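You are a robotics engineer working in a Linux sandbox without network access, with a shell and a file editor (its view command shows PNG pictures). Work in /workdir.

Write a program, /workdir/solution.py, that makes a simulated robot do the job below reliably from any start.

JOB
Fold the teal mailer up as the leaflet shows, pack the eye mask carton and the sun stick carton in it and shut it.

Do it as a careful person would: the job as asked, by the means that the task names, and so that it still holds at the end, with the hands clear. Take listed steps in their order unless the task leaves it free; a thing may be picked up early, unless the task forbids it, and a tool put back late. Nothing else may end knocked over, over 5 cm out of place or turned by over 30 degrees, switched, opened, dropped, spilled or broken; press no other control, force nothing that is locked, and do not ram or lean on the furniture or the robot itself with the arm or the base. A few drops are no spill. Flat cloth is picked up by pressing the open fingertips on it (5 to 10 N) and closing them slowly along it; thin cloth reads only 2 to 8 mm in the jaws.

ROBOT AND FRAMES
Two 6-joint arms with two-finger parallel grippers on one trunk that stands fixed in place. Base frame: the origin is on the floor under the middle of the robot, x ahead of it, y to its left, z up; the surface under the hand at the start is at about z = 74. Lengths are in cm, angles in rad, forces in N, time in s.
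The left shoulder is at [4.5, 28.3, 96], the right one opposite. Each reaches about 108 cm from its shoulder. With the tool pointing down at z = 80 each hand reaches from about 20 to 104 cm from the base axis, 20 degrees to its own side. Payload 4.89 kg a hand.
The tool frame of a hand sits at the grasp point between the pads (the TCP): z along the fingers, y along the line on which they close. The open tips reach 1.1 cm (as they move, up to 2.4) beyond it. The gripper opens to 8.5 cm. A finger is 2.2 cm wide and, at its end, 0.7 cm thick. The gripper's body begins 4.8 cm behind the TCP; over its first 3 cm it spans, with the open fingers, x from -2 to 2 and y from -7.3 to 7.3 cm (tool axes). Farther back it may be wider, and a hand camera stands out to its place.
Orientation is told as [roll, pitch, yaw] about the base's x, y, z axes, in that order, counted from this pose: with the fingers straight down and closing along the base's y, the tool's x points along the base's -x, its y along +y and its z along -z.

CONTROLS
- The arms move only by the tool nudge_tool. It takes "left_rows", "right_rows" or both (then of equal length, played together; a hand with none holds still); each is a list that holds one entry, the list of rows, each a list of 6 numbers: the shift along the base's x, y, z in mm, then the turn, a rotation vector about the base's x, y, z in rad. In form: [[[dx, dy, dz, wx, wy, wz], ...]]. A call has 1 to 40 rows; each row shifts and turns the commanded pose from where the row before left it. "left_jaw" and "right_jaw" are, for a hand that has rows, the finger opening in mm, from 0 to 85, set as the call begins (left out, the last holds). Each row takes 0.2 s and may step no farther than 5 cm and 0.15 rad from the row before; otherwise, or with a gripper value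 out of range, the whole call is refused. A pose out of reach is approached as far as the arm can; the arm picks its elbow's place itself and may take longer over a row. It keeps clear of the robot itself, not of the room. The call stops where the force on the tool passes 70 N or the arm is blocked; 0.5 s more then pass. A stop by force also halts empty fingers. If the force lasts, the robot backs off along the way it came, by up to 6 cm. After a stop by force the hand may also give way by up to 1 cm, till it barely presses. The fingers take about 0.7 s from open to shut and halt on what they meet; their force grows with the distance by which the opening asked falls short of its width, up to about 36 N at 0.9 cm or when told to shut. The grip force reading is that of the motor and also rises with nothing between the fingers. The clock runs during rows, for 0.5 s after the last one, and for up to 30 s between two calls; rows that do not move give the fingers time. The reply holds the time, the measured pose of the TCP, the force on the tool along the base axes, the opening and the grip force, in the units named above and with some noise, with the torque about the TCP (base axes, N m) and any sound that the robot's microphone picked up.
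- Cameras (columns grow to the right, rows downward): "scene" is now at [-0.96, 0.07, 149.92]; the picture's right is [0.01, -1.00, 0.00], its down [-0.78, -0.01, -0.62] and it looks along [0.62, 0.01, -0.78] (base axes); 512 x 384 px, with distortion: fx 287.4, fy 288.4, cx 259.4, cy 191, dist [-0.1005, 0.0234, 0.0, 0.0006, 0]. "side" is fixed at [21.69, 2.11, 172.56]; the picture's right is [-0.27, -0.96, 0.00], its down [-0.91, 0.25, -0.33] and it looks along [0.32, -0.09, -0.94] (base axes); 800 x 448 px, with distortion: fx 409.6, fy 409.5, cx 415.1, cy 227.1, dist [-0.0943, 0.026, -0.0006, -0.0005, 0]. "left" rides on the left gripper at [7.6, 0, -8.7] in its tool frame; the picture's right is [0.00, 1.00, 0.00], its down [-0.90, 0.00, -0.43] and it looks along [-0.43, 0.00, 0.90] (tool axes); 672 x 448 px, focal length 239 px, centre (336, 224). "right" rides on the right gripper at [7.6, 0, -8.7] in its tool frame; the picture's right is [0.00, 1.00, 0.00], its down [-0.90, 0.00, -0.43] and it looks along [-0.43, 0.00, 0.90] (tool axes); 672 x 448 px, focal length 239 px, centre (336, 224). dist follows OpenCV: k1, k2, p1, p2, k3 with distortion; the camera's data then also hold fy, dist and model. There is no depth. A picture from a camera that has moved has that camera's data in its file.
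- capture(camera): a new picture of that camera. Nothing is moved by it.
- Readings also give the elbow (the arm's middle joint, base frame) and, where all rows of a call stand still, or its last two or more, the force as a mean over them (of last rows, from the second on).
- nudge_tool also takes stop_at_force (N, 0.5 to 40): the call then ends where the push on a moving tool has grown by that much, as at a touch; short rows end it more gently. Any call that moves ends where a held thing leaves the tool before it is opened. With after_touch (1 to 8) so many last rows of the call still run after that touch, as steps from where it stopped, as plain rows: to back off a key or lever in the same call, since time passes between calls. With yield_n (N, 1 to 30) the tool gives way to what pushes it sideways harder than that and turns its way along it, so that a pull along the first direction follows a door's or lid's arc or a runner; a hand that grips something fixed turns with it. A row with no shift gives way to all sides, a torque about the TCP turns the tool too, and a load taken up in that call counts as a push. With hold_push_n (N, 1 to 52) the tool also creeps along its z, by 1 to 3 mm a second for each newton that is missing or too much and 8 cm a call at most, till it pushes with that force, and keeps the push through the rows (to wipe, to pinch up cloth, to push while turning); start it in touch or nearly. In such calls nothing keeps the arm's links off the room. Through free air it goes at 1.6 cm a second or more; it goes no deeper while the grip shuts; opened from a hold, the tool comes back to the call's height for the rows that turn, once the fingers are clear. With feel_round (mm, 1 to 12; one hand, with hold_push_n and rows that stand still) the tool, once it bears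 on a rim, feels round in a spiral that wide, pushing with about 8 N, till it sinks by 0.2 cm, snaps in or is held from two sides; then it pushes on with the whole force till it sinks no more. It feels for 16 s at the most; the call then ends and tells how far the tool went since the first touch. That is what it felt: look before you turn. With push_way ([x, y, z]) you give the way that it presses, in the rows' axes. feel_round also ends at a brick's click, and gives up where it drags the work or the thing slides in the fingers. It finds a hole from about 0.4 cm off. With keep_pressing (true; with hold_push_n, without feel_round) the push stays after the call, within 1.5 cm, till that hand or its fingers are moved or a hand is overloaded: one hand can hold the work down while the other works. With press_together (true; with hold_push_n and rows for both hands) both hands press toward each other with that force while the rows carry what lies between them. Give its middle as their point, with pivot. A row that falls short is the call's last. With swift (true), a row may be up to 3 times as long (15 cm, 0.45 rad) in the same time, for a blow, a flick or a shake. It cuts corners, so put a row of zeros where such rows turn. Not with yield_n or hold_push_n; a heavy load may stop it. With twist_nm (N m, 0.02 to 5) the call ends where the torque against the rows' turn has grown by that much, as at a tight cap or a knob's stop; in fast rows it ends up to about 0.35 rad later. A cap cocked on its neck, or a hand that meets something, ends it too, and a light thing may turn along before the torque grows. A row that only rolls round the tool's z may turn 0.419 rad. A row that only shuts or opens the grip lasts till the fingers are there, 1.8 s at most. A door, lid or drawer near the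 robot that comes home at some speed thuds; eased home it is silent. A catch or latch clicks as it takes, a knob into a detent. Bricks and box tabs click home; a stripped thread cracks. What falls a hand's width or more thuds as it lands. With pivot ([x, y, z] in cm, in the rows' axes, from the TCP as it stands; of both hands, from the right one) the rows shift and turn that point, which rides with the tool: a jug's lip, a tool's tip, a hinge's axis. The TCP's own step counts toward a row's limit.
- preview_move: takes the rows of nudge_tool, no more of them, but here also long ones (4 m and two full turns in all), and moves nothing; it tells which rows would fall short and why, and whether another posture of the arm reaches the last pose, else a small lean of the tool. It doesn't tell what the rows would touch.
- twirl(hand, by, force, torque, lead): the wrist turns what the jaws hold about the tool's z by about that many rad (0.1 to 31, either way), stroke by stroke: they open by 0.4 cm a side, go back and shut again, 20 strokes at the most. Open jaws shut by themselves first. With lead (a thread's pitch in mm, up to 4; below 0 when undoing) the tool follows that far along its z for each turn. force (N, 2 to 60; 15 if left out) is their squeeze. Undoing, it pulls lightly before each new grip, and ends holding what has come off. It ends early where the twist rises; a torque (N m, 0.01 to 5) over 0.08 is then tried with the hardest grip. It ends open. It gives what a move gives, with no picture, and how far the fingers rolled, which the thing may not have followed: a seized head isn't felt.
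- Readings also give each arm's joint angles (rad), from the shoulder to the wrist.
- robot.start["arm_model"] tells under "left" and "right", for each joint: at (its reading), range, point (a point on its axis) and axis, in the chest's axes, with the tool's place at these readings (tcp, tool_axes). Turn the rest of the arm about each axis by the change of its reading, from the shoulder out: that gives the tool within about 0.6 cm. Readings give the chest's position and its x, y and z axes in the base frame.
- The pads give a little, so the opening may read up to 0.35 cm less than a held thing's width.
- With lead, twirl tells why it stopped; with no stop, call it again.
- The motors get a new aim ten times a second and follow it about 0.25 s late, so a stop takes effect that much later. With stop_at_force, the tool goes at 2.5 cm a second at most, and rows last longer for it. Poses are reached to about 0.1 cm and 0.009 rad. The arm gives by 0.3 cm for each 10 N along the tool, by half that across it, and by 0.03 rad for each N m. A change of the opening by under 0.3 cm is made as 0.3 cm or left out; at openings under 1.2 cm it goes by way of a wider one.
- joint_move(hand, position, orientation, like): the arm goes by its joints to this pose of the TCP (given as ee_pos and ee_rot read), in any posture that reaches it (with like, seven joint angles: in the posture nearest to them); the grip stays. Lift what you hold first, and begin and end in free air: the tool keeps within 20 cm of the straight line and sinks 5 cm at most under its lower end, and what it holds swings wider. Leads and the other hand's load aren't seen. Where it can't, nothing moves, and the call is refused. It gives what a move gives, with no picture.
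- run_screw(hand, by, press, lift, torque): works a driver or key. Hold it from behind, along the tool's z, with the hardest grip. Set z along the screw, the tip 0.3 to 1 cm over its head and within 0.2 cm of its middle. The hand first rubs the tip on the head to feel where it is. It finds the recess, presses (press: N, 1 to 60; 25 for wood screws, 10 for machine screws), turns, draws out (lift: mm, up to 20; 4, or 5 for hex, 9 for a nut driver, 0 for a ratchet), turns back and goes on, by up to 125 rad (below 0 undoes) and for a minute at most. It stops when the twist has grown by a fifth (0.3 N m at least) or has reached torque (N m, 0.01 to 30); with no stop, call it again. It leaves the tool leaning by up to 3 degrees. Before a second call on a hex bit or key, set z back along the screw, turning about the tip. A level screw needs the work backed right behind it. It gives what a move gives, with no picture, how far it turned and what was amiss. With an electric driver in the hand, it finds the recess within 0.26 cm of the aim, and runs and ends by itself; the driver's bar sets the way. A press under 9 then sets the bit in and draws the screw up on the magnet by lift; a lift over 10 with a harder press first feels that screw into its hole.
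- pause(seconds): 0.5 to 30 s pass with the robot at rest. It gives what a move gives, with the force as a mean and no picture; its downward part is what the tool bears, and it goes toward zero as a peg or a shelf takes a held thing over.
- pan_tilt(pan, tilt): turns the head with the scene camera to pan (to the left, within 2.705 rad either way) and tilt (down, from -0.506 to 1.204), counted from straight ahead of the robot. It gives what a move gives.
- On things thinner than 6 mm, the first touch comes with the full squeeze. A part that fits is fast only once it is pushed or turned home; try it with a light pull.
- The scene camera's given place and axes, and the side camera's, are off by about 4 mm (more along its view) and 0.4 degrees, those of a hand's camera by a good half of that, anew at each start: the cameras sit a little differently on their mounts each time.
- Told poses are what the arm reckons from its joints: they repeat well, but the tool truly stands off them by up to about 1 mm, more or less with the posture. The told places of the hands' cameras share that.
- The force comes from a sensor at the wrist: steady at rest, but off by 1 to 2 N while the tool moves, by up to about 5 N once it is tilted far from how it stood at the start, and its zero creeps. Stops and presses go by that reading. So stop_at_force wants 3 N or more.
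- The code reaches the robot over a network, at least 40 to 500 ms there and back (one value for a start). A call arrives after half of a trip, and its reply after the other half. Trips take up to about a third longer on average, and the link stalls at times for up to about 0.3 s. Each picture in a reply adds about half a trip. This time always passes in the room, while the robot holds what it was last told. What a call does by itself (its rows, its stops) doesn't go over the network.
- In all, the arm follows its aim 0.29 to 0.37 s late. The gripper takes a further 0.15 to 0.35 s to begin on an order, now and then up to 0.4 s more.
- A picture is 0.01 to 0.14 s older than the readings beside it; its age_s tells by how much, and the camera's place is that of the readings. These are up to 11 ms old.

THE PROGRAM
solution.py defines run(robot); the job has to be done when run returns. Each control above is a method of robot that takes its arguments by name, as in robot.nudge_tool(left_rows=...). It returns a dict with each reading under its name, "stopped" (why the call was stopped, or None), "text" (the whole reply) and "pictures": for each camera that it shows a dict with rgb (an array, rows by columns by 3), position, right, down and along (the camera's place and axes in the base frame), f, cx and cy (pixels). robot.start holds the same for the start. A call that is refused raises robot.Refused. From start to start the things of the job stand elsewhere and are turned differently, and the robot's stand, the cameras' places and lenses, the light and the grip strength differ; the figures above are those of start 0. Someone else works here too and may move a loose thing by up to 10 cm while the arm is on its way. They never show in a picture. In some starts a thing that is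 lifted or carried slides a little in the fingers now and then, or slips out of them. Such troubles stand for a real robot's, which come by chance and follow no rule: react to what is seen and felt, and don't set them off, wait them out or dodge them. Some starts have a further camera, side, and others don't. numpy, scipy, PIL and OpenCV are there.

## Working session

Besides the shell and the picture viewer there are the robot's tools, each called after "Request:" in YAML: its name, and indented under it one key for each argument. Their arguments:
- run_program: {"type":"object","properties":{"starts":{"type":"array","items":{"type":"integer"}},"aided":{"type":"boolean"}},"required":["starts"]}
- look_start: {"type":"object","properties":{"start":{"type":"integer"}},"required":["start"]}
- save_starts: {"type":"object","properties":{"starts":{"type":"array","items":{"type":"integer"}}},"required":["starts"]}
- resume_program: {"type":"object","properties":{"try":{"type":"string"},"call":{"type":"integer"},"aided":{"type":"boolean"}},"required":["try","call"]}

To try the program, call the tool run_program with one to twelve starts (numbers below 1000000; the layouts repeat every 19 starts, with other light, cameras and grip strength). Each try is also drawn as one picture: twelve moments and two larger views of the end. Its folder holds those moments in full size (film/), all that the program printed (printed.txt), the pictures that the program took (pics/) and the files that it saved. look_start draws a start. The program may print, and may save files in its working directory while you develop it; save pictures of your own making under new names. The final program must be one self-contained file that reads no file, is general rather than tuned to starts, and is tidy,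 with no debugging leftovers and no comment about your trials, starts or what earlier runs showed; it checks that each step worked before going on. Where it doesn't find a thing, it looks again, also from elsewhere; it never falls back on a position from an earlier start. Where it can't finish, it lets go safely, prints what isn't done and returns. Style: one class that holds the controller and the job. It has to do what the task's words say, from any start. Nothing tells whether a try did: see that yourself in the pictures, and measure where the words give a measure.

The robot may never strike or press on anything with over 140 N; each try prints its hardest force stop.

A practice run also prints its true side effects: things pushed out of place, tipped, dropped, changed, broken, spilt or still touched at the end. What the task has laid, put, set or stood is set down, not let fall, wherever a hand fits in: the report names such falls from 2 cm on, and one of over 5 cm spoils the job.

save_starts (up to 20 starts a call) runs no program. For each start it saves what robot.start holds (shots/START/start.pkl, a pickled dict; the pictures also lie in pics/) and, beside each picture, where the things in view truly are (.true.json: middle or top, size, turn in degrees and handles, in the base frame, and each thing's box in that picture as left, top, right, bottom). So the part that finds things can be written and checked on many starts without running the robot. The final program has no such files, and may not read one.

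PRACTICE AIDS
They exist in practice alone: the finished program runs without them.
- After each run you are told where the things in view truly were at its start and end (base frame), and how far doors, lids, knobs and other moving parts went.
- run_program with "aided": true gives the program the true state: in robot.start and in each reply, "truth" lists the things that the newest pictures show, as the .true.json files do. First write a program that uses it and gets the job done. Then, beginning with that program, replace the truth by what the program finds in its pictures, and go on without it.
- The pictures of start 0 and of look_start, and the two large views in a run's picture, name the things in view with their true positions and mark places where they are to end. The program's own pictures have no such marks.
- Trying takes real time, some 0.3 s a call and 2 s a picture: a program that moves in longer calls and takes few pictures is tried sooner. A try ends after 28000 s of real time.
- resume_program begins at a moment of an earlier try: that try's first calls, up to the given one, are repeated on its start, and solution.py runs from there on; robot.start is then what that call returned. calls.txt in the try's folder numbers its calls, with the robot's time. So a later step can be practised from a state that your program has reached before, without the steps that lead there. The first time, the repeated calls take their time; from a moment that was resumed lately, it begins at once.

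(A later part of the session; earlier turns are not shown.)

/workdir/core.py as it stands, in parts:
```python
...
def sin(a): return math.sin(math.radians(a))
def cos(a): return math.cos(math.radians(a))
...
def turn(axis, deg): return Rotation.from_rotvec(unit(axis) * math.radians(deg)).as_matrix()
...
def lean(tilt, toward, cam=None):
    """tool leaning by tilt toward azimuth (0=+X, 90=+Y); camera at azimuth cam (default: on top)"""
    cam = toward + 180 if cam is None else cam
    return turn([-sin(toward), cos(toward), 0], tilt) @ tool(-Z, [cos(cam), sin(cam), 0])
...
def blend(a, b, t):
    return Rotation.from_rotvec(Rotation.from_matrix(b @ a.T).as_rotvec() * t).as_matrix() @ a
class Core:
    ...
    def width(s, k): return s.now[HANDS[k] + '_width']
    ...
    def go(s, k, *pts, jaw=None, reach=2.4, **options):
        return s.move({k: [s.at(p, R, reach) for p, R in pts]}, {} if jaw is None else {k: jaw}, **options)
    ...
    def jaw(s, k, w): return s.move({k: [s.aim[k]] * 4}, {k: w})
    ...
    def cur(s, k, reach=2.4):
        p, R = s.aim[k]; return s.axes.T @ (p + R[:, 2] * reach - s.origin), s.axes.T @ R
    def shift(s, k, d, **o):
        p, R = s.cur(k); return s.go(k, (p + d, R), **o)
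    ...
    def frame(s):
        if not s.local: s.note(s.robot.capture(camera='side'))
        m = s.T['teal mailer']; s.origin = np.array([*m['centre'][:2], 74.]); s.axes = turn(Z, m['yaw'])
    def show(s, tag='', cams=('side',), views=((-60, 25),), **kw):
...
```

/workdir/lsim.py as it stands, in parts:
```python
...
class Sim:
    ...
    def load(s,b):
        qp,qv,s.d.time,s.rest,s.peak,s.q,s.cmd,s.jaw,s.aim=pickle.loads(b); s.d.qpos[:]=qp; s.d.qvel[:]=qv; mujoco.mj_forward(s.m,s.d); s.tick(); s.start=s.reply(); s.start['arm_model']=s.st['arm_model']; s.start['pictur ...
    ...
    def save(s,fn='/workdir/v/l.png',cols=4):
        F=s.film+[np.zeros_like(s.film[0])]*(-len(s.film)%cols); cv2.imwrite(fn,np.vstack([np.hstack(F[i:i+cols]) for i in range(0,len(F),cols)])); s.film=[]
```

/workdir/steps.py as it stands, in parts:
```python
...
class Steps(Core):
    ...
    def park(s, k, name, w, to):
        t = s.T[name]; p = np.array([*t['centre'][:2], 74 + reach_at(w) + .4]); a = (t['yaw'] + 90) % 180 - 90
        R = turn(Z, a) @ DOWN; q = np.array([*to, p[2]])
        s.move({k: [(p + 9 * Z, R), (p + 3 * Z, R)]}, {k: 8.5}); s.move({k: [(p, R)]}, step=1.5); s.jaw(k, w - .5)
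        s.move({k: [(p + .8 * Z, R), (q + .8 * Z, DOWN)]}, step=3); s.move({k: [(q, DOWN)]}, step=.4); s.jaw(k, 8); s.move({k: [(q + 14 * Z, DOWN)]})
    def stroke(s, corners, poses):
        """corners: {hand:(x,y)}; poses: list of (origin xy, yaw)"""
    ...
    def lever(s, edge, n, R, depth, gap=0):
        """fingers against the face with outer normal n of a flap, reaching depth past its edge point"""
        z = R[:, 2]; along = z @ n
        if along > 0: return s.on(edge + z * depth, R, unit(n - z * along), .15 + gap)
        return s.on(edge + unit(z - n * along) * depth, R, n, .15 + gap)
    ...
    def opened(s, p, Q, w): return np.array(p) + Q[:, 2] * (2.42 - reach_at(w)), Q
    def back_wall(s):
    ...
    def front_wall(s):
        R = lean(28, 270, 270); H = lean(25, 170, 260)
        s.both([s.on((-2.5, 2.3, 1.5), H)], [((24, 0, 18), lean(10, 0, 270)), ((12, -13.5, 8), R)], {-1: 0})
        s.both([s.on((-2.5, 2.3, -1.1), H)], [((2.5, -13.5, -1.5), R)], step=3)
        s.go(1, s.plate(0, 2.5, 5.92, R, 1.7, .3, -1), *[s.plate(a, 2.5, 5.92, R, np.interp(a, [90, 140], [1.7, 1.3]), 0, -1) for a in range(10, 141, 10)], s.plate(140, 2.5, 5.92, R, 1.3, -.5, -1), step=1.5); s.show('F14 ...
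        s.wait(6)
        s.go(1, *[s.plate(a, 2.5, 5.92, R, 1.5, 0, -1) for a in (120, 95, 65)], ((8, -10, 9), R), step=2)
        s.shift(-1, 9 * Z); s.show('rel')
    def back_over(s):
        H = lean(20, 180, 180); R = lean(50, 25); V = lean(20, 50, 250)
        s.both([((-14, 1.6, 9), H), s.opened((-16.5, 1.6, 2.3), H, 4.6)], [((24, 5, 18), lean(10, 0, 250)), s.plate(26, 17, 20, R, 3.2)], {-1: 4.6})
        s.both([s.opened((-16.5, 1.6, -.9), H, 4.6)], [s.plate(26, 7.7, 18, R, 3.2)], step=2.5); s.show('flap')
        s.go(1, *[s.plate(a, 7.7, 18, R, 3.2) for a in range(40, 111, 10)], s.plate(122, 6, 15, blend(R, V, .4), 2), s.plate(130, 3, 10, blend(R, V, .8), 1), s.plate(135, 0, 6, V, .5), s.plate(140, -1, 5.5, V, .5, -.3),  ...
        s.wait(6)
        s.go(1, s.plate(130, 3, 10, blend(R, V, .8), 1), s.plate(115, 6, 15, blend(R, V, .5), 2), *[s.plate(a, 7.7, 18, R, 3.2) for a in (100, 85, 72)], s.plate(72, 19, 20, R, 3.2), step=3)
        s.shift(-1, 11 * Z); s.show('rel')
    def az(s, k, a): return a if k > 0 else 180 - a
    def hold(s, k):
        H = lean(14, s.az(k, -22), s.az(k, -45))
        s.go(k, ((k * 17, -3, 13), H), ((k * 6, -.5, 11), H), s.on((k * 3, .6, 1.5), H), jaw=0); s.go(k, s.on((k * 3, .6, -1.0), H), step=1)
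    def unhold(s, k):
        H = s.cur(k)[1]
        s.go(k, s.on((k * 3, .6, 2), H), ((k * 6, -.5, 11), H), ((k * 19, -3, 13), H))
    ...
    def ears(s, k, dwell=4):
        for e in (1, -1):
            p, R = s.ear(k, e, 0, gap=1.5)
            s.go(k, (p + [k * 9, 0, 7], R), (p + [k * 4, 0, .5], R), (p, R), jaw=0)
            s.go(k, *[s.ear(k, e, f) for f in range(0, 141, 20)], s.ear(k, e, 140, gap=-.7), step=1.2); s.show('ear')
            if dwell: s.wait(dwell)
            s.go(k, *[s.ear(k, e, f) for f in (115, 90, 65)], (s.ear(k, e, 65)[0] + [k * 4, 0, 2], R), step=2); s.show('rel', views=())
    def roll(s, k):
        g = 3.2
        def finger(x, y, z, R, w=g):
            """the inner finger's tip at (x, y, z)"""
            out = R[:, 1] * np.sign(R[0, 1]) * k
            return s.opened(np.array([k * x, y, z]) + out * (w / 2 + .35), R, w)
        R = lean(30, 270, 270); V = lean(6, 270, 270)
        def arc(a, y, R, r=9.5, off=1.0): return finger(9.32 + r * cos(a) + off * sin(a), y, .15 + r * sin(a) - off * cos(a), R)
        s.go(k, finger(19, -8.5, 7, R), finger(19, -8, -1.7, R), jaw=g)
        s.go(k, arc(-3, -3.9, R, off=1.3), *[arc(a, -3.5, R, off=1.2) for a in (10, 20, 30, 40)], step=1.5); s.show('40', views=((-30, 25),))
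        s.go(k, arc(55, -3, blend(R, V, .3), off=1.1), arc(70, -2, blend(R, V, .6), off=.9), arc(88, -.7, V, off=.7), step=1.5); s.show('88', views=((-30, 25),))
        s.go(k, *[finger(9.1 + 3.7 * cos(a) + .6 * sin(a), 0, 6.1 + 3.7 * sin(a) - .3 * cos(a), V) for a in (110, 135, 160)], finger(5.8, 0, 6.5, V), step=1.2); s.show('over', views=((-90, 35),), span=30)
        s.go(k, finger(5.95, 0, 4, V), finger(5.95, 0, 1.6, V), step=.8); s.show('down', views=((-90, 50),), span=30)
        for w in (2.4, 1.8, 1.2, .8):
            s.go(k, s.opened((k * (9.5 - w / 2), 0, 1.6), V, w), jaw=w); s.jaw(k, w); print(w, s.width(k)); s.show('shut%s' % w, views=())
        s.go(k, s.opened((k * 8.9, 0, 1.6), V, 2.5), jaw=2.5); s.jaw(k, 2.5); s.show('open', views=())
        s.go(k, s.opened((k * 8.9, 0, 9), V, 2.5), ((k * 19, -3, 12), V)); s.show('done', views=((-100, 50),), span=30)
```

View /workdir/v/l.png

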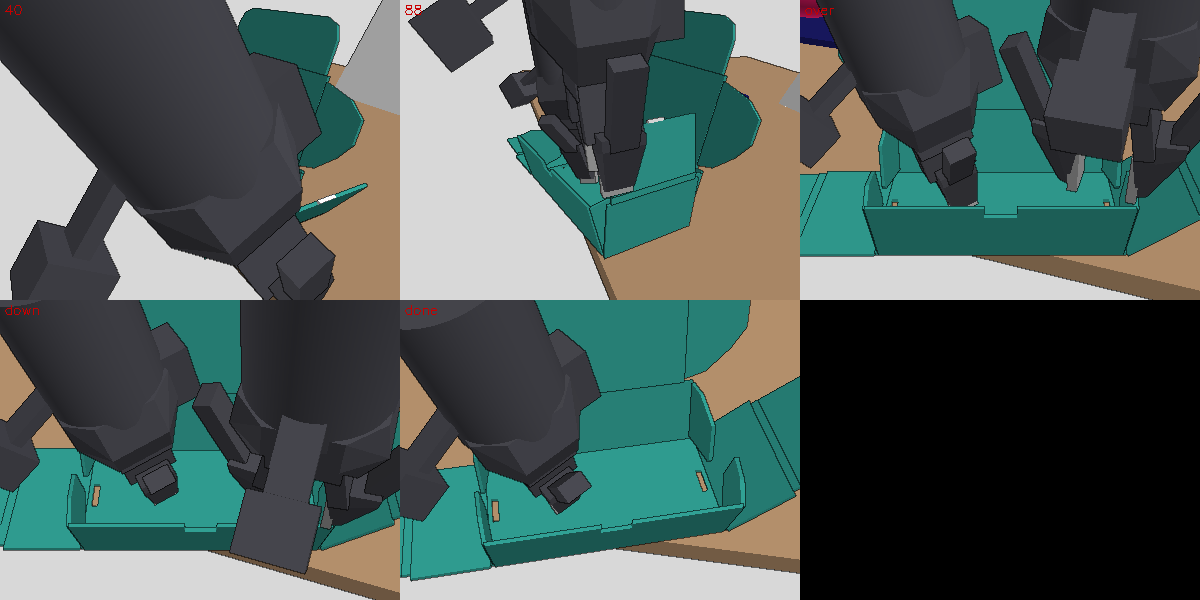

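```bash
cd /workdir; cat > t4.py <<'E'
import pickle; from kin import Arm; from core import *
st=pickle.load(open('shots/0/start.pkl','rb')); a=Arm(st['arm_model']['right']); print(a.rng.T, a.q0); print(a.pt)
A=turn(Z,-90)
def marg(tip,R):
    R=A@R; p=np.array(tip,float)-R[:,2]*2.4
    q=a.q0
    p0,R0_=a.p0,a.R0
    for t in np.linspace(.1,1,10): q,ok=a.ik(p0+(p-p0)*t,blend(R0_,R,t),q)
    m=np.minimum(q-a.rng[:,0],a.rng[:,1]-q)
    return ('%5.2f/%d'%(m.min(),m.argmin())) if ok else '  --   '
for name,R in [('vert',lean(0,0,270)),('30 to robot',lean(30,270,270)),('30 right',lean(30,0,180)),('40 right',lean(40,0,180)),('30 240',lean(32,240,240)),('50 right',lean(50,0,270)),('35 away',lean(35,90,270))]:
    print(name)
    for x in (28,32,36,40,44): print(' ',x,[marg((x,y,74),R) for y in (5,0,-5,-10,-15,-20,-25,-30,-40)])
E
python t4.py | tr -d "',"
```

```text
[[-2.97 -1.66  0.03 -1.15 -2.97 -3.05]
 [ 2.97  1.95  2.86  4.76  2.97  3.05]] [0.09 0.21 1.69 1.9  1.57 0.09]
[[  6.   -42.    96.  ]
 [  4.73 -28.26  96.  ]
 [ 14.88 -40.47 137.54]
 [ 51.77 -37.05 124.74]
 [ 50.6  -24.41 124.74]
 [ 60.56 -23.48 114.75]]
vert
  28 [ 0.75/2  0.62/2  0.50/2  0.39/2  0.28/2  0.17/2  0.08/2  0.01/2 -0.08/2]
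  32 [ 0.81/2  0.68/2  0.56/2  0.45/2  0.35/2  0.26/2  0.17/2  0.11/2  0.04/2]
  36 [ 0.87/2  0.74/2  0.63/2  0.52/2  0.43/2  0.34/2  0.27/2  0.21/2  0.15/2]
  40 [ 0.93/2  0.82/2  0.70/2  0.60/2  0.51/2  0.43/2  0.36/2  0.31/2  0.26/2]
  44 [ 1.01/2  0.89/2  0.79/2  0.69/2  0.60/2  0.53/2  0.46/2  0.41/2  0.36/2]
30 to robot
  28 [ 0.64/2  0.50/2  0.37/2  0.24/2  0.11/2 -0.02/2 -0.15/2 -1.78/3   --   ]
  32 [ 0.66/2  0.53/2  0.40/2  0.28/2  0.15/2  0.03/2 -0.08/2 -0.64/3   --   ]
  36 [ 0.70/2  0.57/2  0.45/2  0.33/2  0.21/2  0.10/2 -0.00/2 -0.10/2   --   ]
  40 [ 0.75/2  0.62/2  0.50/2  0.38/2  0.28/2  0.17/2  0.08/2 -0.00/2 -0.11/2]
  44 [ 0.80/2  0.68/2  0.56/2  0.45/2  0.35/2  0.26/2  0.17/2  0.10/2  0.02/2]
30 right
  28 [ 0.43/2  0.31/2  0.20/2  0.10/2  0.01/2 -0.05/2 -0.08/2 -0.06/2  0.03/2]
  32 [ 0.49/2  0.38/2  0.28/2  0.19/2  0.11/2  0.06/2  0.04/2  0.04/2  0.12/2]
  36 [ 0.56/2  0.46/2  0.36/2  0.28/2  0.21/2  0.17/2  0.15/2  0.15/2  0.22/2]
  40 [ 0.64/2  0.54/2  0.45/2  0.38/2  0.32/2  0.27/2  0.25/2  0.26/2  0.32/2]
  44 [ 0.72/2  0.63/2  0.54/2  0.47/2  0.42/2  0.38/2  0.36/2  0.36/2  0.42/2]
40 right
  28 [ 0.37/2  0.25/2  0.14/2  0.03/2 -0.04/2 -0.08/2 -0.07/2 -0.04/2  0.10/2]
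  32 [ 0.43/2  0.32/2  0.22/2  0.13/2  0.07/2  0.04/2  0.04/2  0.07/2  0.19/2]
  36 [ 0.50/2  0.40/2  0.31/2  0.23/2  0.17/2  0.15/2  0.15/2  0.17/2  0.28/2]
  40 [ 0.58/2  0.48/2  0.40/2  0.33/2  0.28/2  0.26/2  0.26/2  0.28/2  0.37/2]
  44 [ 0.66/2  0.57/2  0.49/2  0.43/2  0.39/2  0.37/2  0.36/2  0.38/2  0.47/2]
30 240
  28 [ 0.84/2  0.69/2  0.55/2  0.42/2  0.28/2  0.15/2  0.02/2 -0.10/2   --   ]
  32 [ 0.84/4  0.72/2  0.58/2  0.45/2  0.32/2  0.20/2  0.08/2 -0.03/2 -0.98/3]
  36 [ 0.84/4  0.75/2  0.62/2  0.49/2  0.37/2  0.25/2  0.14/2  0.05/2 -0.11/2]
  40 [ 0.84/4  0.80/2  0.67/2  0.54/2  0.43/2  0.32/2  0.22/2  0.13/2 -0.00/2]
  44 [ 0.84/4  0.85/4  0.72/2  0.61/2  0.49/2  0.39/2  0.30/2  0.22/2  0.10/2]
50 right
  28 [ 0.34/2  0.22/2  0.10/2 -0.00/2 -0.06/2 -0.07/2 -0.04/2  0.01/2  0.18/2]
  32 [ 0.40/2  0.29/2  0.18/2  0.10/2  0.05/2  0.04/2  0.07/2  0.12/2  0.26/2]
  36 [ 0.47/2  0.37/2  0.27/2  0.20/2  0.16/2  0.15/2  0.17/2  0.22/2  0.35/2]
  40 [ 0.55/2  0.45/2  0.37/2  0.31/2  0.27/2  0.26/2  0.28/2  0.32/2  0.44/2]
  44 [ 0.63/2  0.54/2  0.47/2  0.41/2  0.38/2  0.37/2  0.39/2  0.42/2  0.53/2]
35 away
  28 [ 1.03/2  0.92/2  0.81/2  0.72/2  0.63/2  0.56/2  0.49/2  0.45/2  0.39/2]
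  32 [ 1.12/2  1.00/2  0.90/2  0.81/2  0.73/2  0.66/2  0.60/2  0.55/2  0.50/2]
  36 [ 1.21/2  1.10/2  1.00/2  0.91/2  0.83/2  0.76/2  0.70/2  0.66/2  0.61/2]
  40 [ 1.20/1  1.20/2  1.10/2  1.01/2  0.93/2  0.87/2  0.81/2  0.77/2  0.73/2]
  44 [ 1.15/1  1.21/1  1.21/2  1.12/2  1.04/2  0.98/2  0.93/2  0.89/2  0.85/2]
```

```bash
cd /workdir; python - <<'E'
s=open('steps.py').read()
i=s.index('    def roll(')
s=s[:i]+'''    def flap(s, k):
        def pose(a, gap=0):
            R = lean(np.interp(a, [0, 60], [30, 42]), s.az(k, np.interp(a, [0, 10, 60], [270, 270, 320])), s.az(k, 270))
            return s.lever(np.array([k * (9.32 + 7.7 * cos(a)), -4.6, .15 + 7.7 * sin(a)]), np.array([k * sin(a), 0, -cos(a)]), R, np.interp(a, [0, 30], [1.5, 2.4]), gap)
        p, R = pose(0, .3)
        s.go(k, (p + [0, -2.5, 9], R), (p + [0, -2.5, 0], R), jaw=0)
        s.go(k, (p, R), *[pose(a) for a in range(10, 61, 10)], step=1.5); s.show('60', views=((-30, 25),))
        s.go(k, *[pose(a) for a in (45, 30, 18)], (pose(18)[0] + [k * 1, -3.5, 1], R), step=2.5); s.show('rel', views=())
    def roll(s, k):
        g = 4
        def finger(x, z, tilt):
            """the inner finger's tip at (x, z)"""
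            R = turn(X, 5) @ lean(tilt, s.az(k, 0), 270); out = R[:, 1] * np.sign(R[0, 1]) * k
            return s.opened(np.array([k * x, -.3, z]) + out * (g / 2 + .35), R, g)
        def push(a, r=10.3, off=1.1): return finger(9.32 + r * cos(a) + off * sin(a), .15 + r * sin(a) - off * cos(a), 32)
        p, R = finger(22.5, 4, 32)
        s.go(k, (p + [k * 2, -6, 5], R), (p + [k * 1, 0, 1], R), (p, R), jaw=g)
        s.go(k, finger(20, 4.3, 32), finger(17.5, 6.3, 32), push(55, off=1.4), push(70), push(88, off=.7), step=1.5); s.show('88', views=((-30, 25),))
        s.go(k, finger(8.4, 9.8, 32), finger(7.1, 8.8, 32), finger(6.4, 7.6, 30), finger(5.9, 6, 16), step=1); s.show('over', views=((-90, 35),), span=30)
        s.go(k, finger(5.7, 3.8, 0), finger(5.8, 1.9, 0), step=.8); s.show('down', views=((-90, 50),), span=30)
        V = s.cur(k)[1]
        for w in (2.6, 1.6, .7):
            s.go(k, *[s.opened((k * (9.4 - w / 2), -.3, 1.9), V, w)] * 5, jaw=w); print(w, s.width(k)); s.show('shut%s' % w, views=())
        s.shift(k, -.7 * Z, step=.3); s.show('pulled', views=())
        s.jaw(k, 3); s.show('open', views=())
        s.go(k, s.opened((k * 9, 0, 9), V, 3), ((k * 19, -3, 12), V)); s.show('done', views=((-100, 50),), span=30)
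'''
open('steps.py','w').write(s)
E
cat > t3.py <<'E'
from lsim import *; from steps import *
r=Sim(0,pose=(38+1.5,-2,-90),cartons=[(55,42,0),(55,-45,0)]); r.load(open('v/s_ears.pkl','rb').read()); b=Steps(r); b.aim=dict(zip((-1,1),(r.cmd['left'],r.cmd['right']))); b.frame()
b.shift(1,[8,0,6]); b.flap(1); b.frame(); b.roll(1); r.save(cols=3)
E
python t3.py
```

```text
## 60 t122 (39.7 -1.9 74.2) -87.0/0 RFe=85 LFe=85 F=75 RBe=85 LBe=85 B=73 Ro=57 | base~l.apad:19.7 base~l.bpad:16.8 Ri~r.apad:2.4 Ri~r.bpad:0.5 Ri~r.aknuck:4.9 Rt~r.aknuck:4.6 | !right joint2 -0.05 !right bar 2.90
## rel t124 (39.7 -1.9 74.2) -87.0/0 RFe=85 LFe=85 F=75 RBe=85 LBe=85 B=73 Ro=27 | base~l.apad:17.6 base~l.bpad:14.9 Rt~r.aknuck:5.1 Ri~r.aknuck:3.3 Ri~r.apad:1.1 | !right joint2 -0.04 !right bar 2.94
## 88 t129 (39.7 -1.9 74.2) -87.0/0 RFe=87 LFe=85 F=76 RBe=87 LBe=84 B=74 Ri=5 Rt=6 Ro=82 | base~l.apad:17.4 base~l.bpad:15.0 Ri~r.aknuck:1.1 | !right joint2 -0.08
## over t132 (39.7 -1.9 74.2) -87.0/0 RFe=106 LFe=85 F=77 RBe=108 LBe=84 B=74 Ri=36 Rt=64 Ro=93 | base~l.apad:17.3 base~l.bpad:15.0 Ri~r.aknuck:0.9 Ri~r.apad:5.6 | 
## down t133 (39.7 -1.9 74.2) -87.0/0 RFe=89 LFe=85 F=77 RBe=89 LBe=84 B=73 Ri=98 Rt=52 Ro=89 | base~l.apad:17.3 base~l.bpad:15.0 Ri~r.apad:5.1 | 
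2.6 2.76
## shut2.6 t135 (39.7 -1.9 74.2) -87.0/0 RFe=89 LFe=85 F=77 RBe=89 LBe=84 B=72 Ri=111 Rt=46 Ro=89 | base~l.apad:17.3 base~l.bpad:15.0 Ri~r.apad:9.6 Ro~r.bpad:7.5 | 
1.6 1.99
## shut1.6 t136 (39.7 -1.9 74.2) -87.0/0 RFe=89 LFe=85 F=77 RBe=89 LBe=84 B=71 Ri=116 Rt=49 Ro=90 | base~l.apad:17.3 base~l.bpad:15.0 Ro~r.bpad:8.1 Ri~r.apad:18.4 | 
0.7 1.16
## shut0.7 t138 (39.7 -1.9 74.2) -87.0/0 RFe=89 LFe=84 F=78 RBe=90 LBe=84 B=70 Ri=119 Rt=56 Ro=90 | base~l.apad:17.3 base~l.bpad:15.0 Ro~r.bpad:12.1 Ri~r.apad:24.0 | 
## pulled t139 (39.7 -1.9 74.2) -87.0/0 RFe=89 LFe=84 F=79 RBe=90 LBe=84 B=69 Ri=119 Rt=58 Ro=90 | base~l.apad:17.3 base~l.bpad:15.0 Ro~r.bpad:10.4 Ri~r.apad:18.7 | 
## open t140 (39.7 -1.9 74.2) -87.0/0 RFe=89 LFe=84 F=79 RBe=89 LBe=84 B=69 Ri=113 Rt=53 Ro=89 | base~l.apad:17.3 base~l.bpad:15.0 Ro~r.bpad:3.2 Ri~r.apad:11.6 | 
## done t142 (39.7 -1.9 74.2) -87.0/0 RFe=86 LFe=84 F=79 RBe=85 LBe=84 B=72 Ri=72 Rt=35 Ro=54 | base~l.apad:17.3 base~l.bpad:15.0 Ri~r.apad:3.5 Rt~r.bpad:1.8 | 
```

View /workdir/v/l.png

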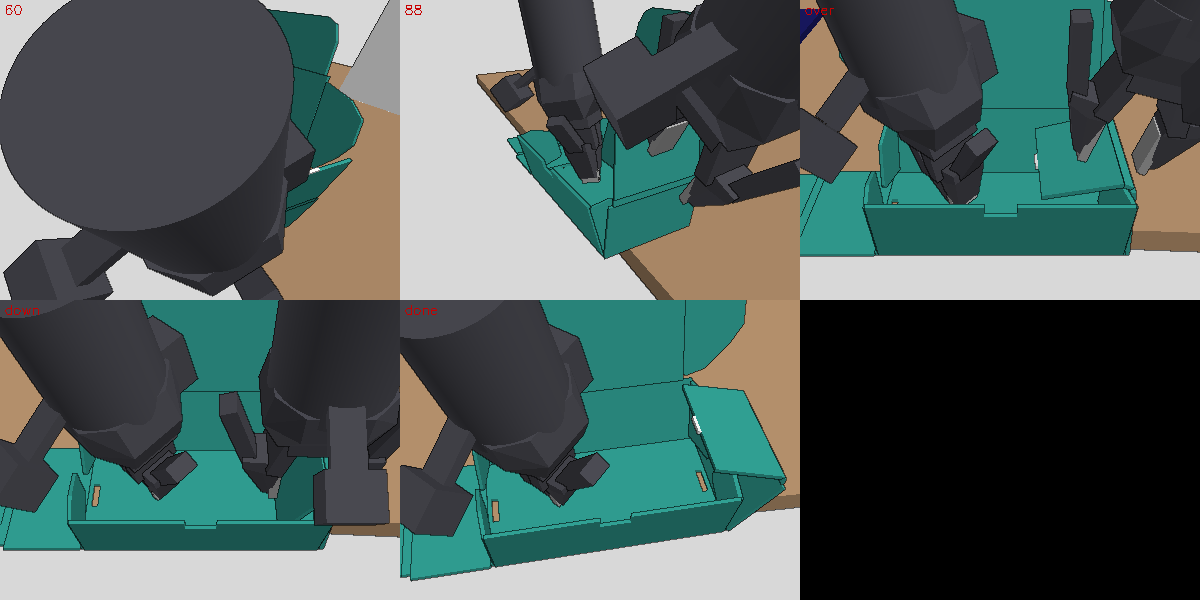

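```bash
cd /workdir; python - <<'E'
s=open('steps.py').read()
i=s.index('    def flap(')
j=s.index("        s.go(k, finger(8.4")
s=s[:i]+'''    def roll(s, k):
        g = 4
        def finger(x, z, tilt, w=g):
            """the inner finger's tip at (x, z)"""
            R = turn(X, 5) @ lean(tilt, s.az(k, 0), 270); out = R[:, 1] * np.sign(R[0, 1]) * k
            return s.opened(np.array([k * x, -.3, z]) + out * (w / 2 + .35), R, w)
        def push(a, r=10.3, off=1.1, w=g): return finger(9.32 + r * cos(a) + off * sin(a), .15 + r * sin(a) - off * cos(a), 32, w)
        R = lean(35, s.az(k, 0))
        def under(a, gap=0): return s.lever(np.array([k * (9.32 + 12.3 * cos(a)), -3.5, .15 + 12.3 * sin(a)]), np.array([k * sin(a), 0, -cos(a)]), R, np.interp(a, [0, 30], [1.3, 2.3]), gap)
        p = under(0, .3)[0]
        s.go(k, (p + [k * 3, 0, 9], R), (p + [k * 2.2, 0, 0], R), jaw=0)
        s.go(k, (p, R), *[under(a) for a in range(10, 61, 10)], step=1.5); s.show('60', views=((-30, 25),))
        s.go(k, push(72, off=1.2, w=0))
        s.go(k, push(75), push(75), push(80), push(88, off=.7), step=1, jaw=g); s.show('88', views=((-30, 25),))
'''+s[j:]
open('steps.py','w').write(s)
E
sed -i 's/b.flap(1); b.frame(); //' t3.py; python t3.py
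cat > solution.py <<'E'
import sys; sys.path.insert(0,'/workdir')
from steps import *
def run(robot):
    s=Steps(robot); s.frame(); m=s.T['teal mailer']
    s.park(1,'sun stick carton',3,(55,-45))
    o=np.array(m['centre'][:2]); s.stroke({1:(13.5,5.05),-1:(-13.5,5.05)},[(o,m['yaw']),(o+[-2,0],-90),((44.5,0),-90)])
    s.frame(); s.show('caged')
    s.back_wall(); s.frame(); s.front_wall(); s.frame(); s.back_over(); s.frame()
    s.hold(1); s.ears(-1); s.unhold(1); s.frame(); s.hold(-1); s.ears(1); s.frame()
    s.roll(1)
E
```

```text
## 60 t124 (39.2 -2.0 74.2) -90.7/0 RFe=85 LFe=85 F=75 RBe=85 LBe=85 B=73 Ri=5 Rt=6 Ro=55 | base~l.apad:17.3 base~l.bpad:15.0 Ri~r.apad:0.7 Ri~r.bpad:0.6 Ri~r.aknuck:0.9 Ri~r.bknuck:0.5 | !right joint2 0.12
## 88 t128 (39.2 -2.0 74.2) -90.7/0 RFe=87 LFe=85 F=76 RBe=87 LBe=84 B=73 Ri=5 Rt=6 Ro=82 | base~l.apad:17.3 base~l.bpad:15.0 Ri~r.apad:1.0 Ri~r.bpad:0.4 Ri~r.aknuck:0.8 | 
## over t131 (39.2 -2.0 74.2) -90.7/0 RFe=107 LFe=85 F=76 RBe=108 LBe=84 B=74 Ri=36 Rt=64 Ro=93 | base~l.apad:17.3 base~l.bpad:15.0 Ri~r.aknuck:1.0 Ri~r.apad:5.7 | 
## down t132 (39.2 -2.0 74.2) -90.7/0 RFe=89 LFe=85 F=77 RBe=89 LBe=84 B=72 Ri=97 Rt=54 Ro=89 | base~l.apad:17.3 base~l.bpad:15.0 Ri~r.apad:5.2 | 
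2.6 2.71
## shut2.6 t134 (39.2 -2.0 74.2) -90.7/0 RFe=89 LFe=85 F=77 RBe=89 LBe=84 B=71 Ri=109 Rt=50 Ro=89 | base~l.apad:17.3 base~l.bpad:15.0 Ri~r.apad:7.6 Ro~r.bpad:5.1 | 
1.6 1.94
## shut1.6 t135 (39.2 -2.0 74.2) -90.7/0 RFe=89 LFe=85 F=77 RBe=89 LBe=84 B=70 Ri=115 Rt=51 Ro=90 | base~l.apad:17.3 base~l.bpad:15.0 Ro~r.bpad:7.4 Ri~r.apad:16.3 | 
0.7 1.13
## shut0.7 t137 (39.2 -2.0 74.2) -90.7/0 RFe=89 LFe=85 F=78 RBe=90 LBe=84 B=70 Ri=119 Rt=57 Ro=90 | base~l.apad:17.3 base~l.bpad:15.0 Ro~r.bpad:11.0 Ri~r.apad:23.1 | 
## pulled t138 (39.2 -2.0 74.2) -90.7/0 RFe=90 LFe=84 F=79 RBe=90 LBe=84 B=69 Ri=119 Rt=58 Ro=90 | base~l.apad:17.3 base~l.bpad:15.0 Ro~r.bpad:9.2 Ri~r.apad:17.7 | 
## open t139 (39.2 -2.0 74.2) -90.7/0 RFe=89 LFe=84 F=79 RBe=89 LBe=84 B=69 Ri=112 Rt=54 Ro=89 | base~l.apad:17.3 base~l.bpad:15.0 Ro~r.bpad:2.6 Ri~r.apad:11.0 | 
## done t141 (39.2 -2.0 74.2) -90.7/0 RFe=86 LFe=84 F=79 RBe=85 LBe=84 B=72 Ri=72 Rt=35 Ro=54 | base~l.apad:17.3 base~l.bpad:15.0 Ri~r.apad:3.2 Rt~r.bpad:0.9 | 
```

```bash
cd /workdir; ls; cat solution.py; cat core.py
```

```text
__pycache__
core.py
kin.py
lib0.py
lib1.py
lsim.py
mont.py
pics
runs
shots
solution.py
start0
steps.py
t1.py
t2.py
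t3.py
t4.py
tab.py
tab2.py
v
vis.py
import sys; sys.path.insert(0,'/workdir')
from steps import *
def run(robot):
    s=Steps(robot); s.frame(); m=s.T['teal mailer']
    s.park(1,'sun stick carton',3,(55,-45))
    o=np.array(m['centre'][:2]); s.stroke({1:(13.5,5.05),-1:(-13.5,5.05)},[(o,m['yaw']),(o+[-2,0],-90),((44.5,0),-90)])
    s.frame(); s.show('caged')
    s.back_wall(); s.frame(); s.front_wall(); s.frame(); s.back_over(); s.frame()
    s.hold(1); s.ears(-1); s.unhold(1); s.frame(); s.hold(-1); s.ears(1); s.frame()
    s.roll(1)
import math
import numpy as np
import cv2
from scipy.spatial.transform import Rotation
np.set_printoptions(precision=2, suppress=True, linewidth=200)
X, Y, Z = np.eye(3)
DOWN = np.diag([-1., 1., -1.])
HANDS = {-1: 'left', 1: 'right'}
SHORT={'teal mailer '+a:b for a,b in [('front wall','F'),('back wall','B'),('lid','lid'),('tuck flap','tuck'),('right outer wall','Ro'),('right wall top','Rt'),('right inner wall','Ri'),('left outer wall','Lo'),('left wall top','Lt'),('left inner wall','Li'),('right front ear','RFe'),('left front ear','LFe'),('right back ear','RBe'),('left back ear','LBe'),('right lid wing','Rw'),('left lid wing','Lw')]}
def sin(a): return math.sin(math.radians(a))
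def cos(a): return math.cos(math.radians(a))
def unit(v):
    v = np.array(v, float); return v / np.linalg.norm(v)
def turn(axis, deg): return Rotation.from_rotvec(unit(axis) * math.radians(deg)).as_matrix()
def tool(z, cam):
    z = unit(z); x = np.array(cam, float); x = unit(x - z * (x @ z)); return np.stack([x, np.cross(z, x), z], 1)
def lean(tilt, toward, cam=None):
    """tool leaning by tilt toward azimuth (0=+X, 90=+Y); camera at azimuth cam (default: on top)"""
    cam = toward + 180 if cam is None else cam
    return turn([-sin(toward), cos(toward), 0], tilt) @ tool(-Z, [cos(cam), sin(cam), 0])
def bulge(R, n):
    return 1.1 * abs(R[:, 0] @ n) + .7 * abs(R[:, 1] @ n)
def blend(a, b, t):
    return Rotation.from_rotvec(Rotation.from_matrix(b @ a.T).as_rotvec() * t).as_matrix() @ a
class Core:
    def __init__(s, robot):
        s.robot = robot; s.now = robot.start; s.T = {}; s.note(robot.start)
        s.aim = {k: s.pose(k) for k in HANDS}
        s.origin = np.array([0, 0, 74.]); s.axes = turn(Z, -90); s.local = type(robot).__name__ == 'Sim'
    def note(s, rep):
        if 'left_ee_pos' in rep: s.now = rep
        for k in rep.get('truth') or []: s.T[k['name']] = k
        return rep
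    def pose(s, k):
        h = HANDS[k]
        return np.array(s.now[h + '_ee_pos'], float), Rotation.from_euler('xyz', s.now[h + '_ee_rot']).as_matrix() @ DOWN
    def at(s, p, R, reach=2.4):
        return s.origin + s.axes @ (np.array(p, float) - R[:, 2] * reach), s.axes @ R
    def tip(s, k, reach=2.4):
        p, R = s.pose(k); return s.axes.T @ (p + R[:, 2] * reach - s.origin)
    def force(s, k):
        h = HANDS[k]; return s.axes.T @ np.array(s.now.get(h + '_mean force', s.now[h + '_force']))
    def width(s, k): return s.now[HANDS[k] + '_width']
    def split(s, k, R):
        """an orientation as a lean from straight down and a roll within this wrist's range"""
        axis = np.cross(-Z, R[:, 2]); tilt = axis / np.sinc(math.acos(np.clip(-R[2, 2], -1, 1)) / math.pi)
        x = cv2.Rodrigues(-tilt)[0] @ R[:, 0]; low = math.radians(20 * k - 180)
        return np.r_[tilt, (math.atan2(-x[1], -x[0]) - low) % math.tau + low]
    def move(s, paths, jaws={}, step=4.5, swing=.13, **options):
        rows = {k: [] for k in paths}; last = {k: s.aim[k] for k in paths}
        for i in range(max(map(len, paths.values()))):
            ends = {k: path[min(i, len(path) - 1)] for k, path in paths.items()}
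            turns = {k: (s.split(k, last[k][1]), s.split(k, ends[k][1])) for k in paths}
            n = max(1, *(math.ceil(max(np.linalg.norm(ends[k][0] - last[k][0]) / step, 1.05 * np.linalg.norm(b - a) / swing)) for k, (a, b) in turns.items()))
            for k, (a, b) in turns.items():
                between = np.linspace(a, b, n + 1)
                poses = Rotation.from_rotvec(between[:, :3]) * Rotation.from_rotvec(between[:, 3:] * Z)
                rows[k] += [[*((ends[k][0] - last[k][0]) * 10 / n).tolist(), *w.tolist()] for w in (poses[1:] * poses[:-1].inv()).as_rotvec()]
            last = ends
        for k, w in jaws.items(): options[HANDS[k] + '_jaw'] = w * 10
        for i in range(0, len(rows[k]), 40):
            rep = s.note(s.robot.nudge_tool(**{HANDS[k] + '_rows': [r[i:i + 40]] for k, r in rows.items()}, **options))
            short = [l for l in rep['text'].split('\n') if 'out of reach' in l or 'short' in l]
            if rep['stopped'] or short:
                print('STOP', rep['stopped'], short)
                if 'held thing' in str(rep['stopped']) and not getattr(s, 'carrying', 0):
                    for k in paths: s.aim[k] = s.pose(k)
                    for k in jaws: options.pop(HANDS[k] + '_jaw')
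                    return s.move(paths, jaws, step, swing, **options)
                for k in paths: s.aim[k] = s.pose(k)
                return False
        s.aim.update(last); return True
    def go(s, k, *pts, jaw=None, reach=2.4, **options):
        return s.move({k: [s.at(p, R, reach) for p, R in pts]}, {} if jaw is None else {k: jaw}, **options)
    def both(s, left, right, jaws={}, reach=2.4, **options):
        return s.move({k: [s.at(p, R, reach) for p, R in pts] for k, pts in ((-1, left), (1, right))}, jaws, **options)
    def jaw(s, k, w): return s.move({k: [s.aim[k]] * 4}, {k: w})
    def wait(s, t): s.note(s.robot.pause(seconds=t))
    def cur(s, k, reach=2.4):
        p, R = s.aim[k]; return s.axes.T @ (p + R[:, 2] * reach - s.origin), s.axes.T @ R
    def shift(s, k, d, **o):
        p, R = s.cur(k); return s.go(k, (p + d, R), **o)
    # dev
    def frame(s):
        if not s.local: s.note(s.robot.capture(camera='side'))
        m = s.T['teal mailer']; s.origin = np.array([*m['centre'][:2], 74.]); s.axes = turn(Z, m['yaw'])
    def show(s, tag='', cams=('side',), views=((-60, 25),), **kw):
        if s.local:
            s.robot.report(tag)
            for az, el in views: s.robot.render(az, el, tag=tag, **{'span': 44, **kw})
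            return
        T = {}
        for c in cams:
            for k in s.note(s.robot.capture(camera=c)).get('truth', []): T[k['name']] = k
        m = T.get('teal mailer', {})
        print('##', tag, 't%.0f' % s.now['clock'], m.get('centre'), m.get('yaw'), m.get('tilt'), ' '.join('%s=%.0f' % (v, T[k]['now']) for k, v in SHORT.items() if k in T and abs(T[k]['now']) > 1.5), '| F', s.force(-1).round(0), s.force(1).round(0))
```

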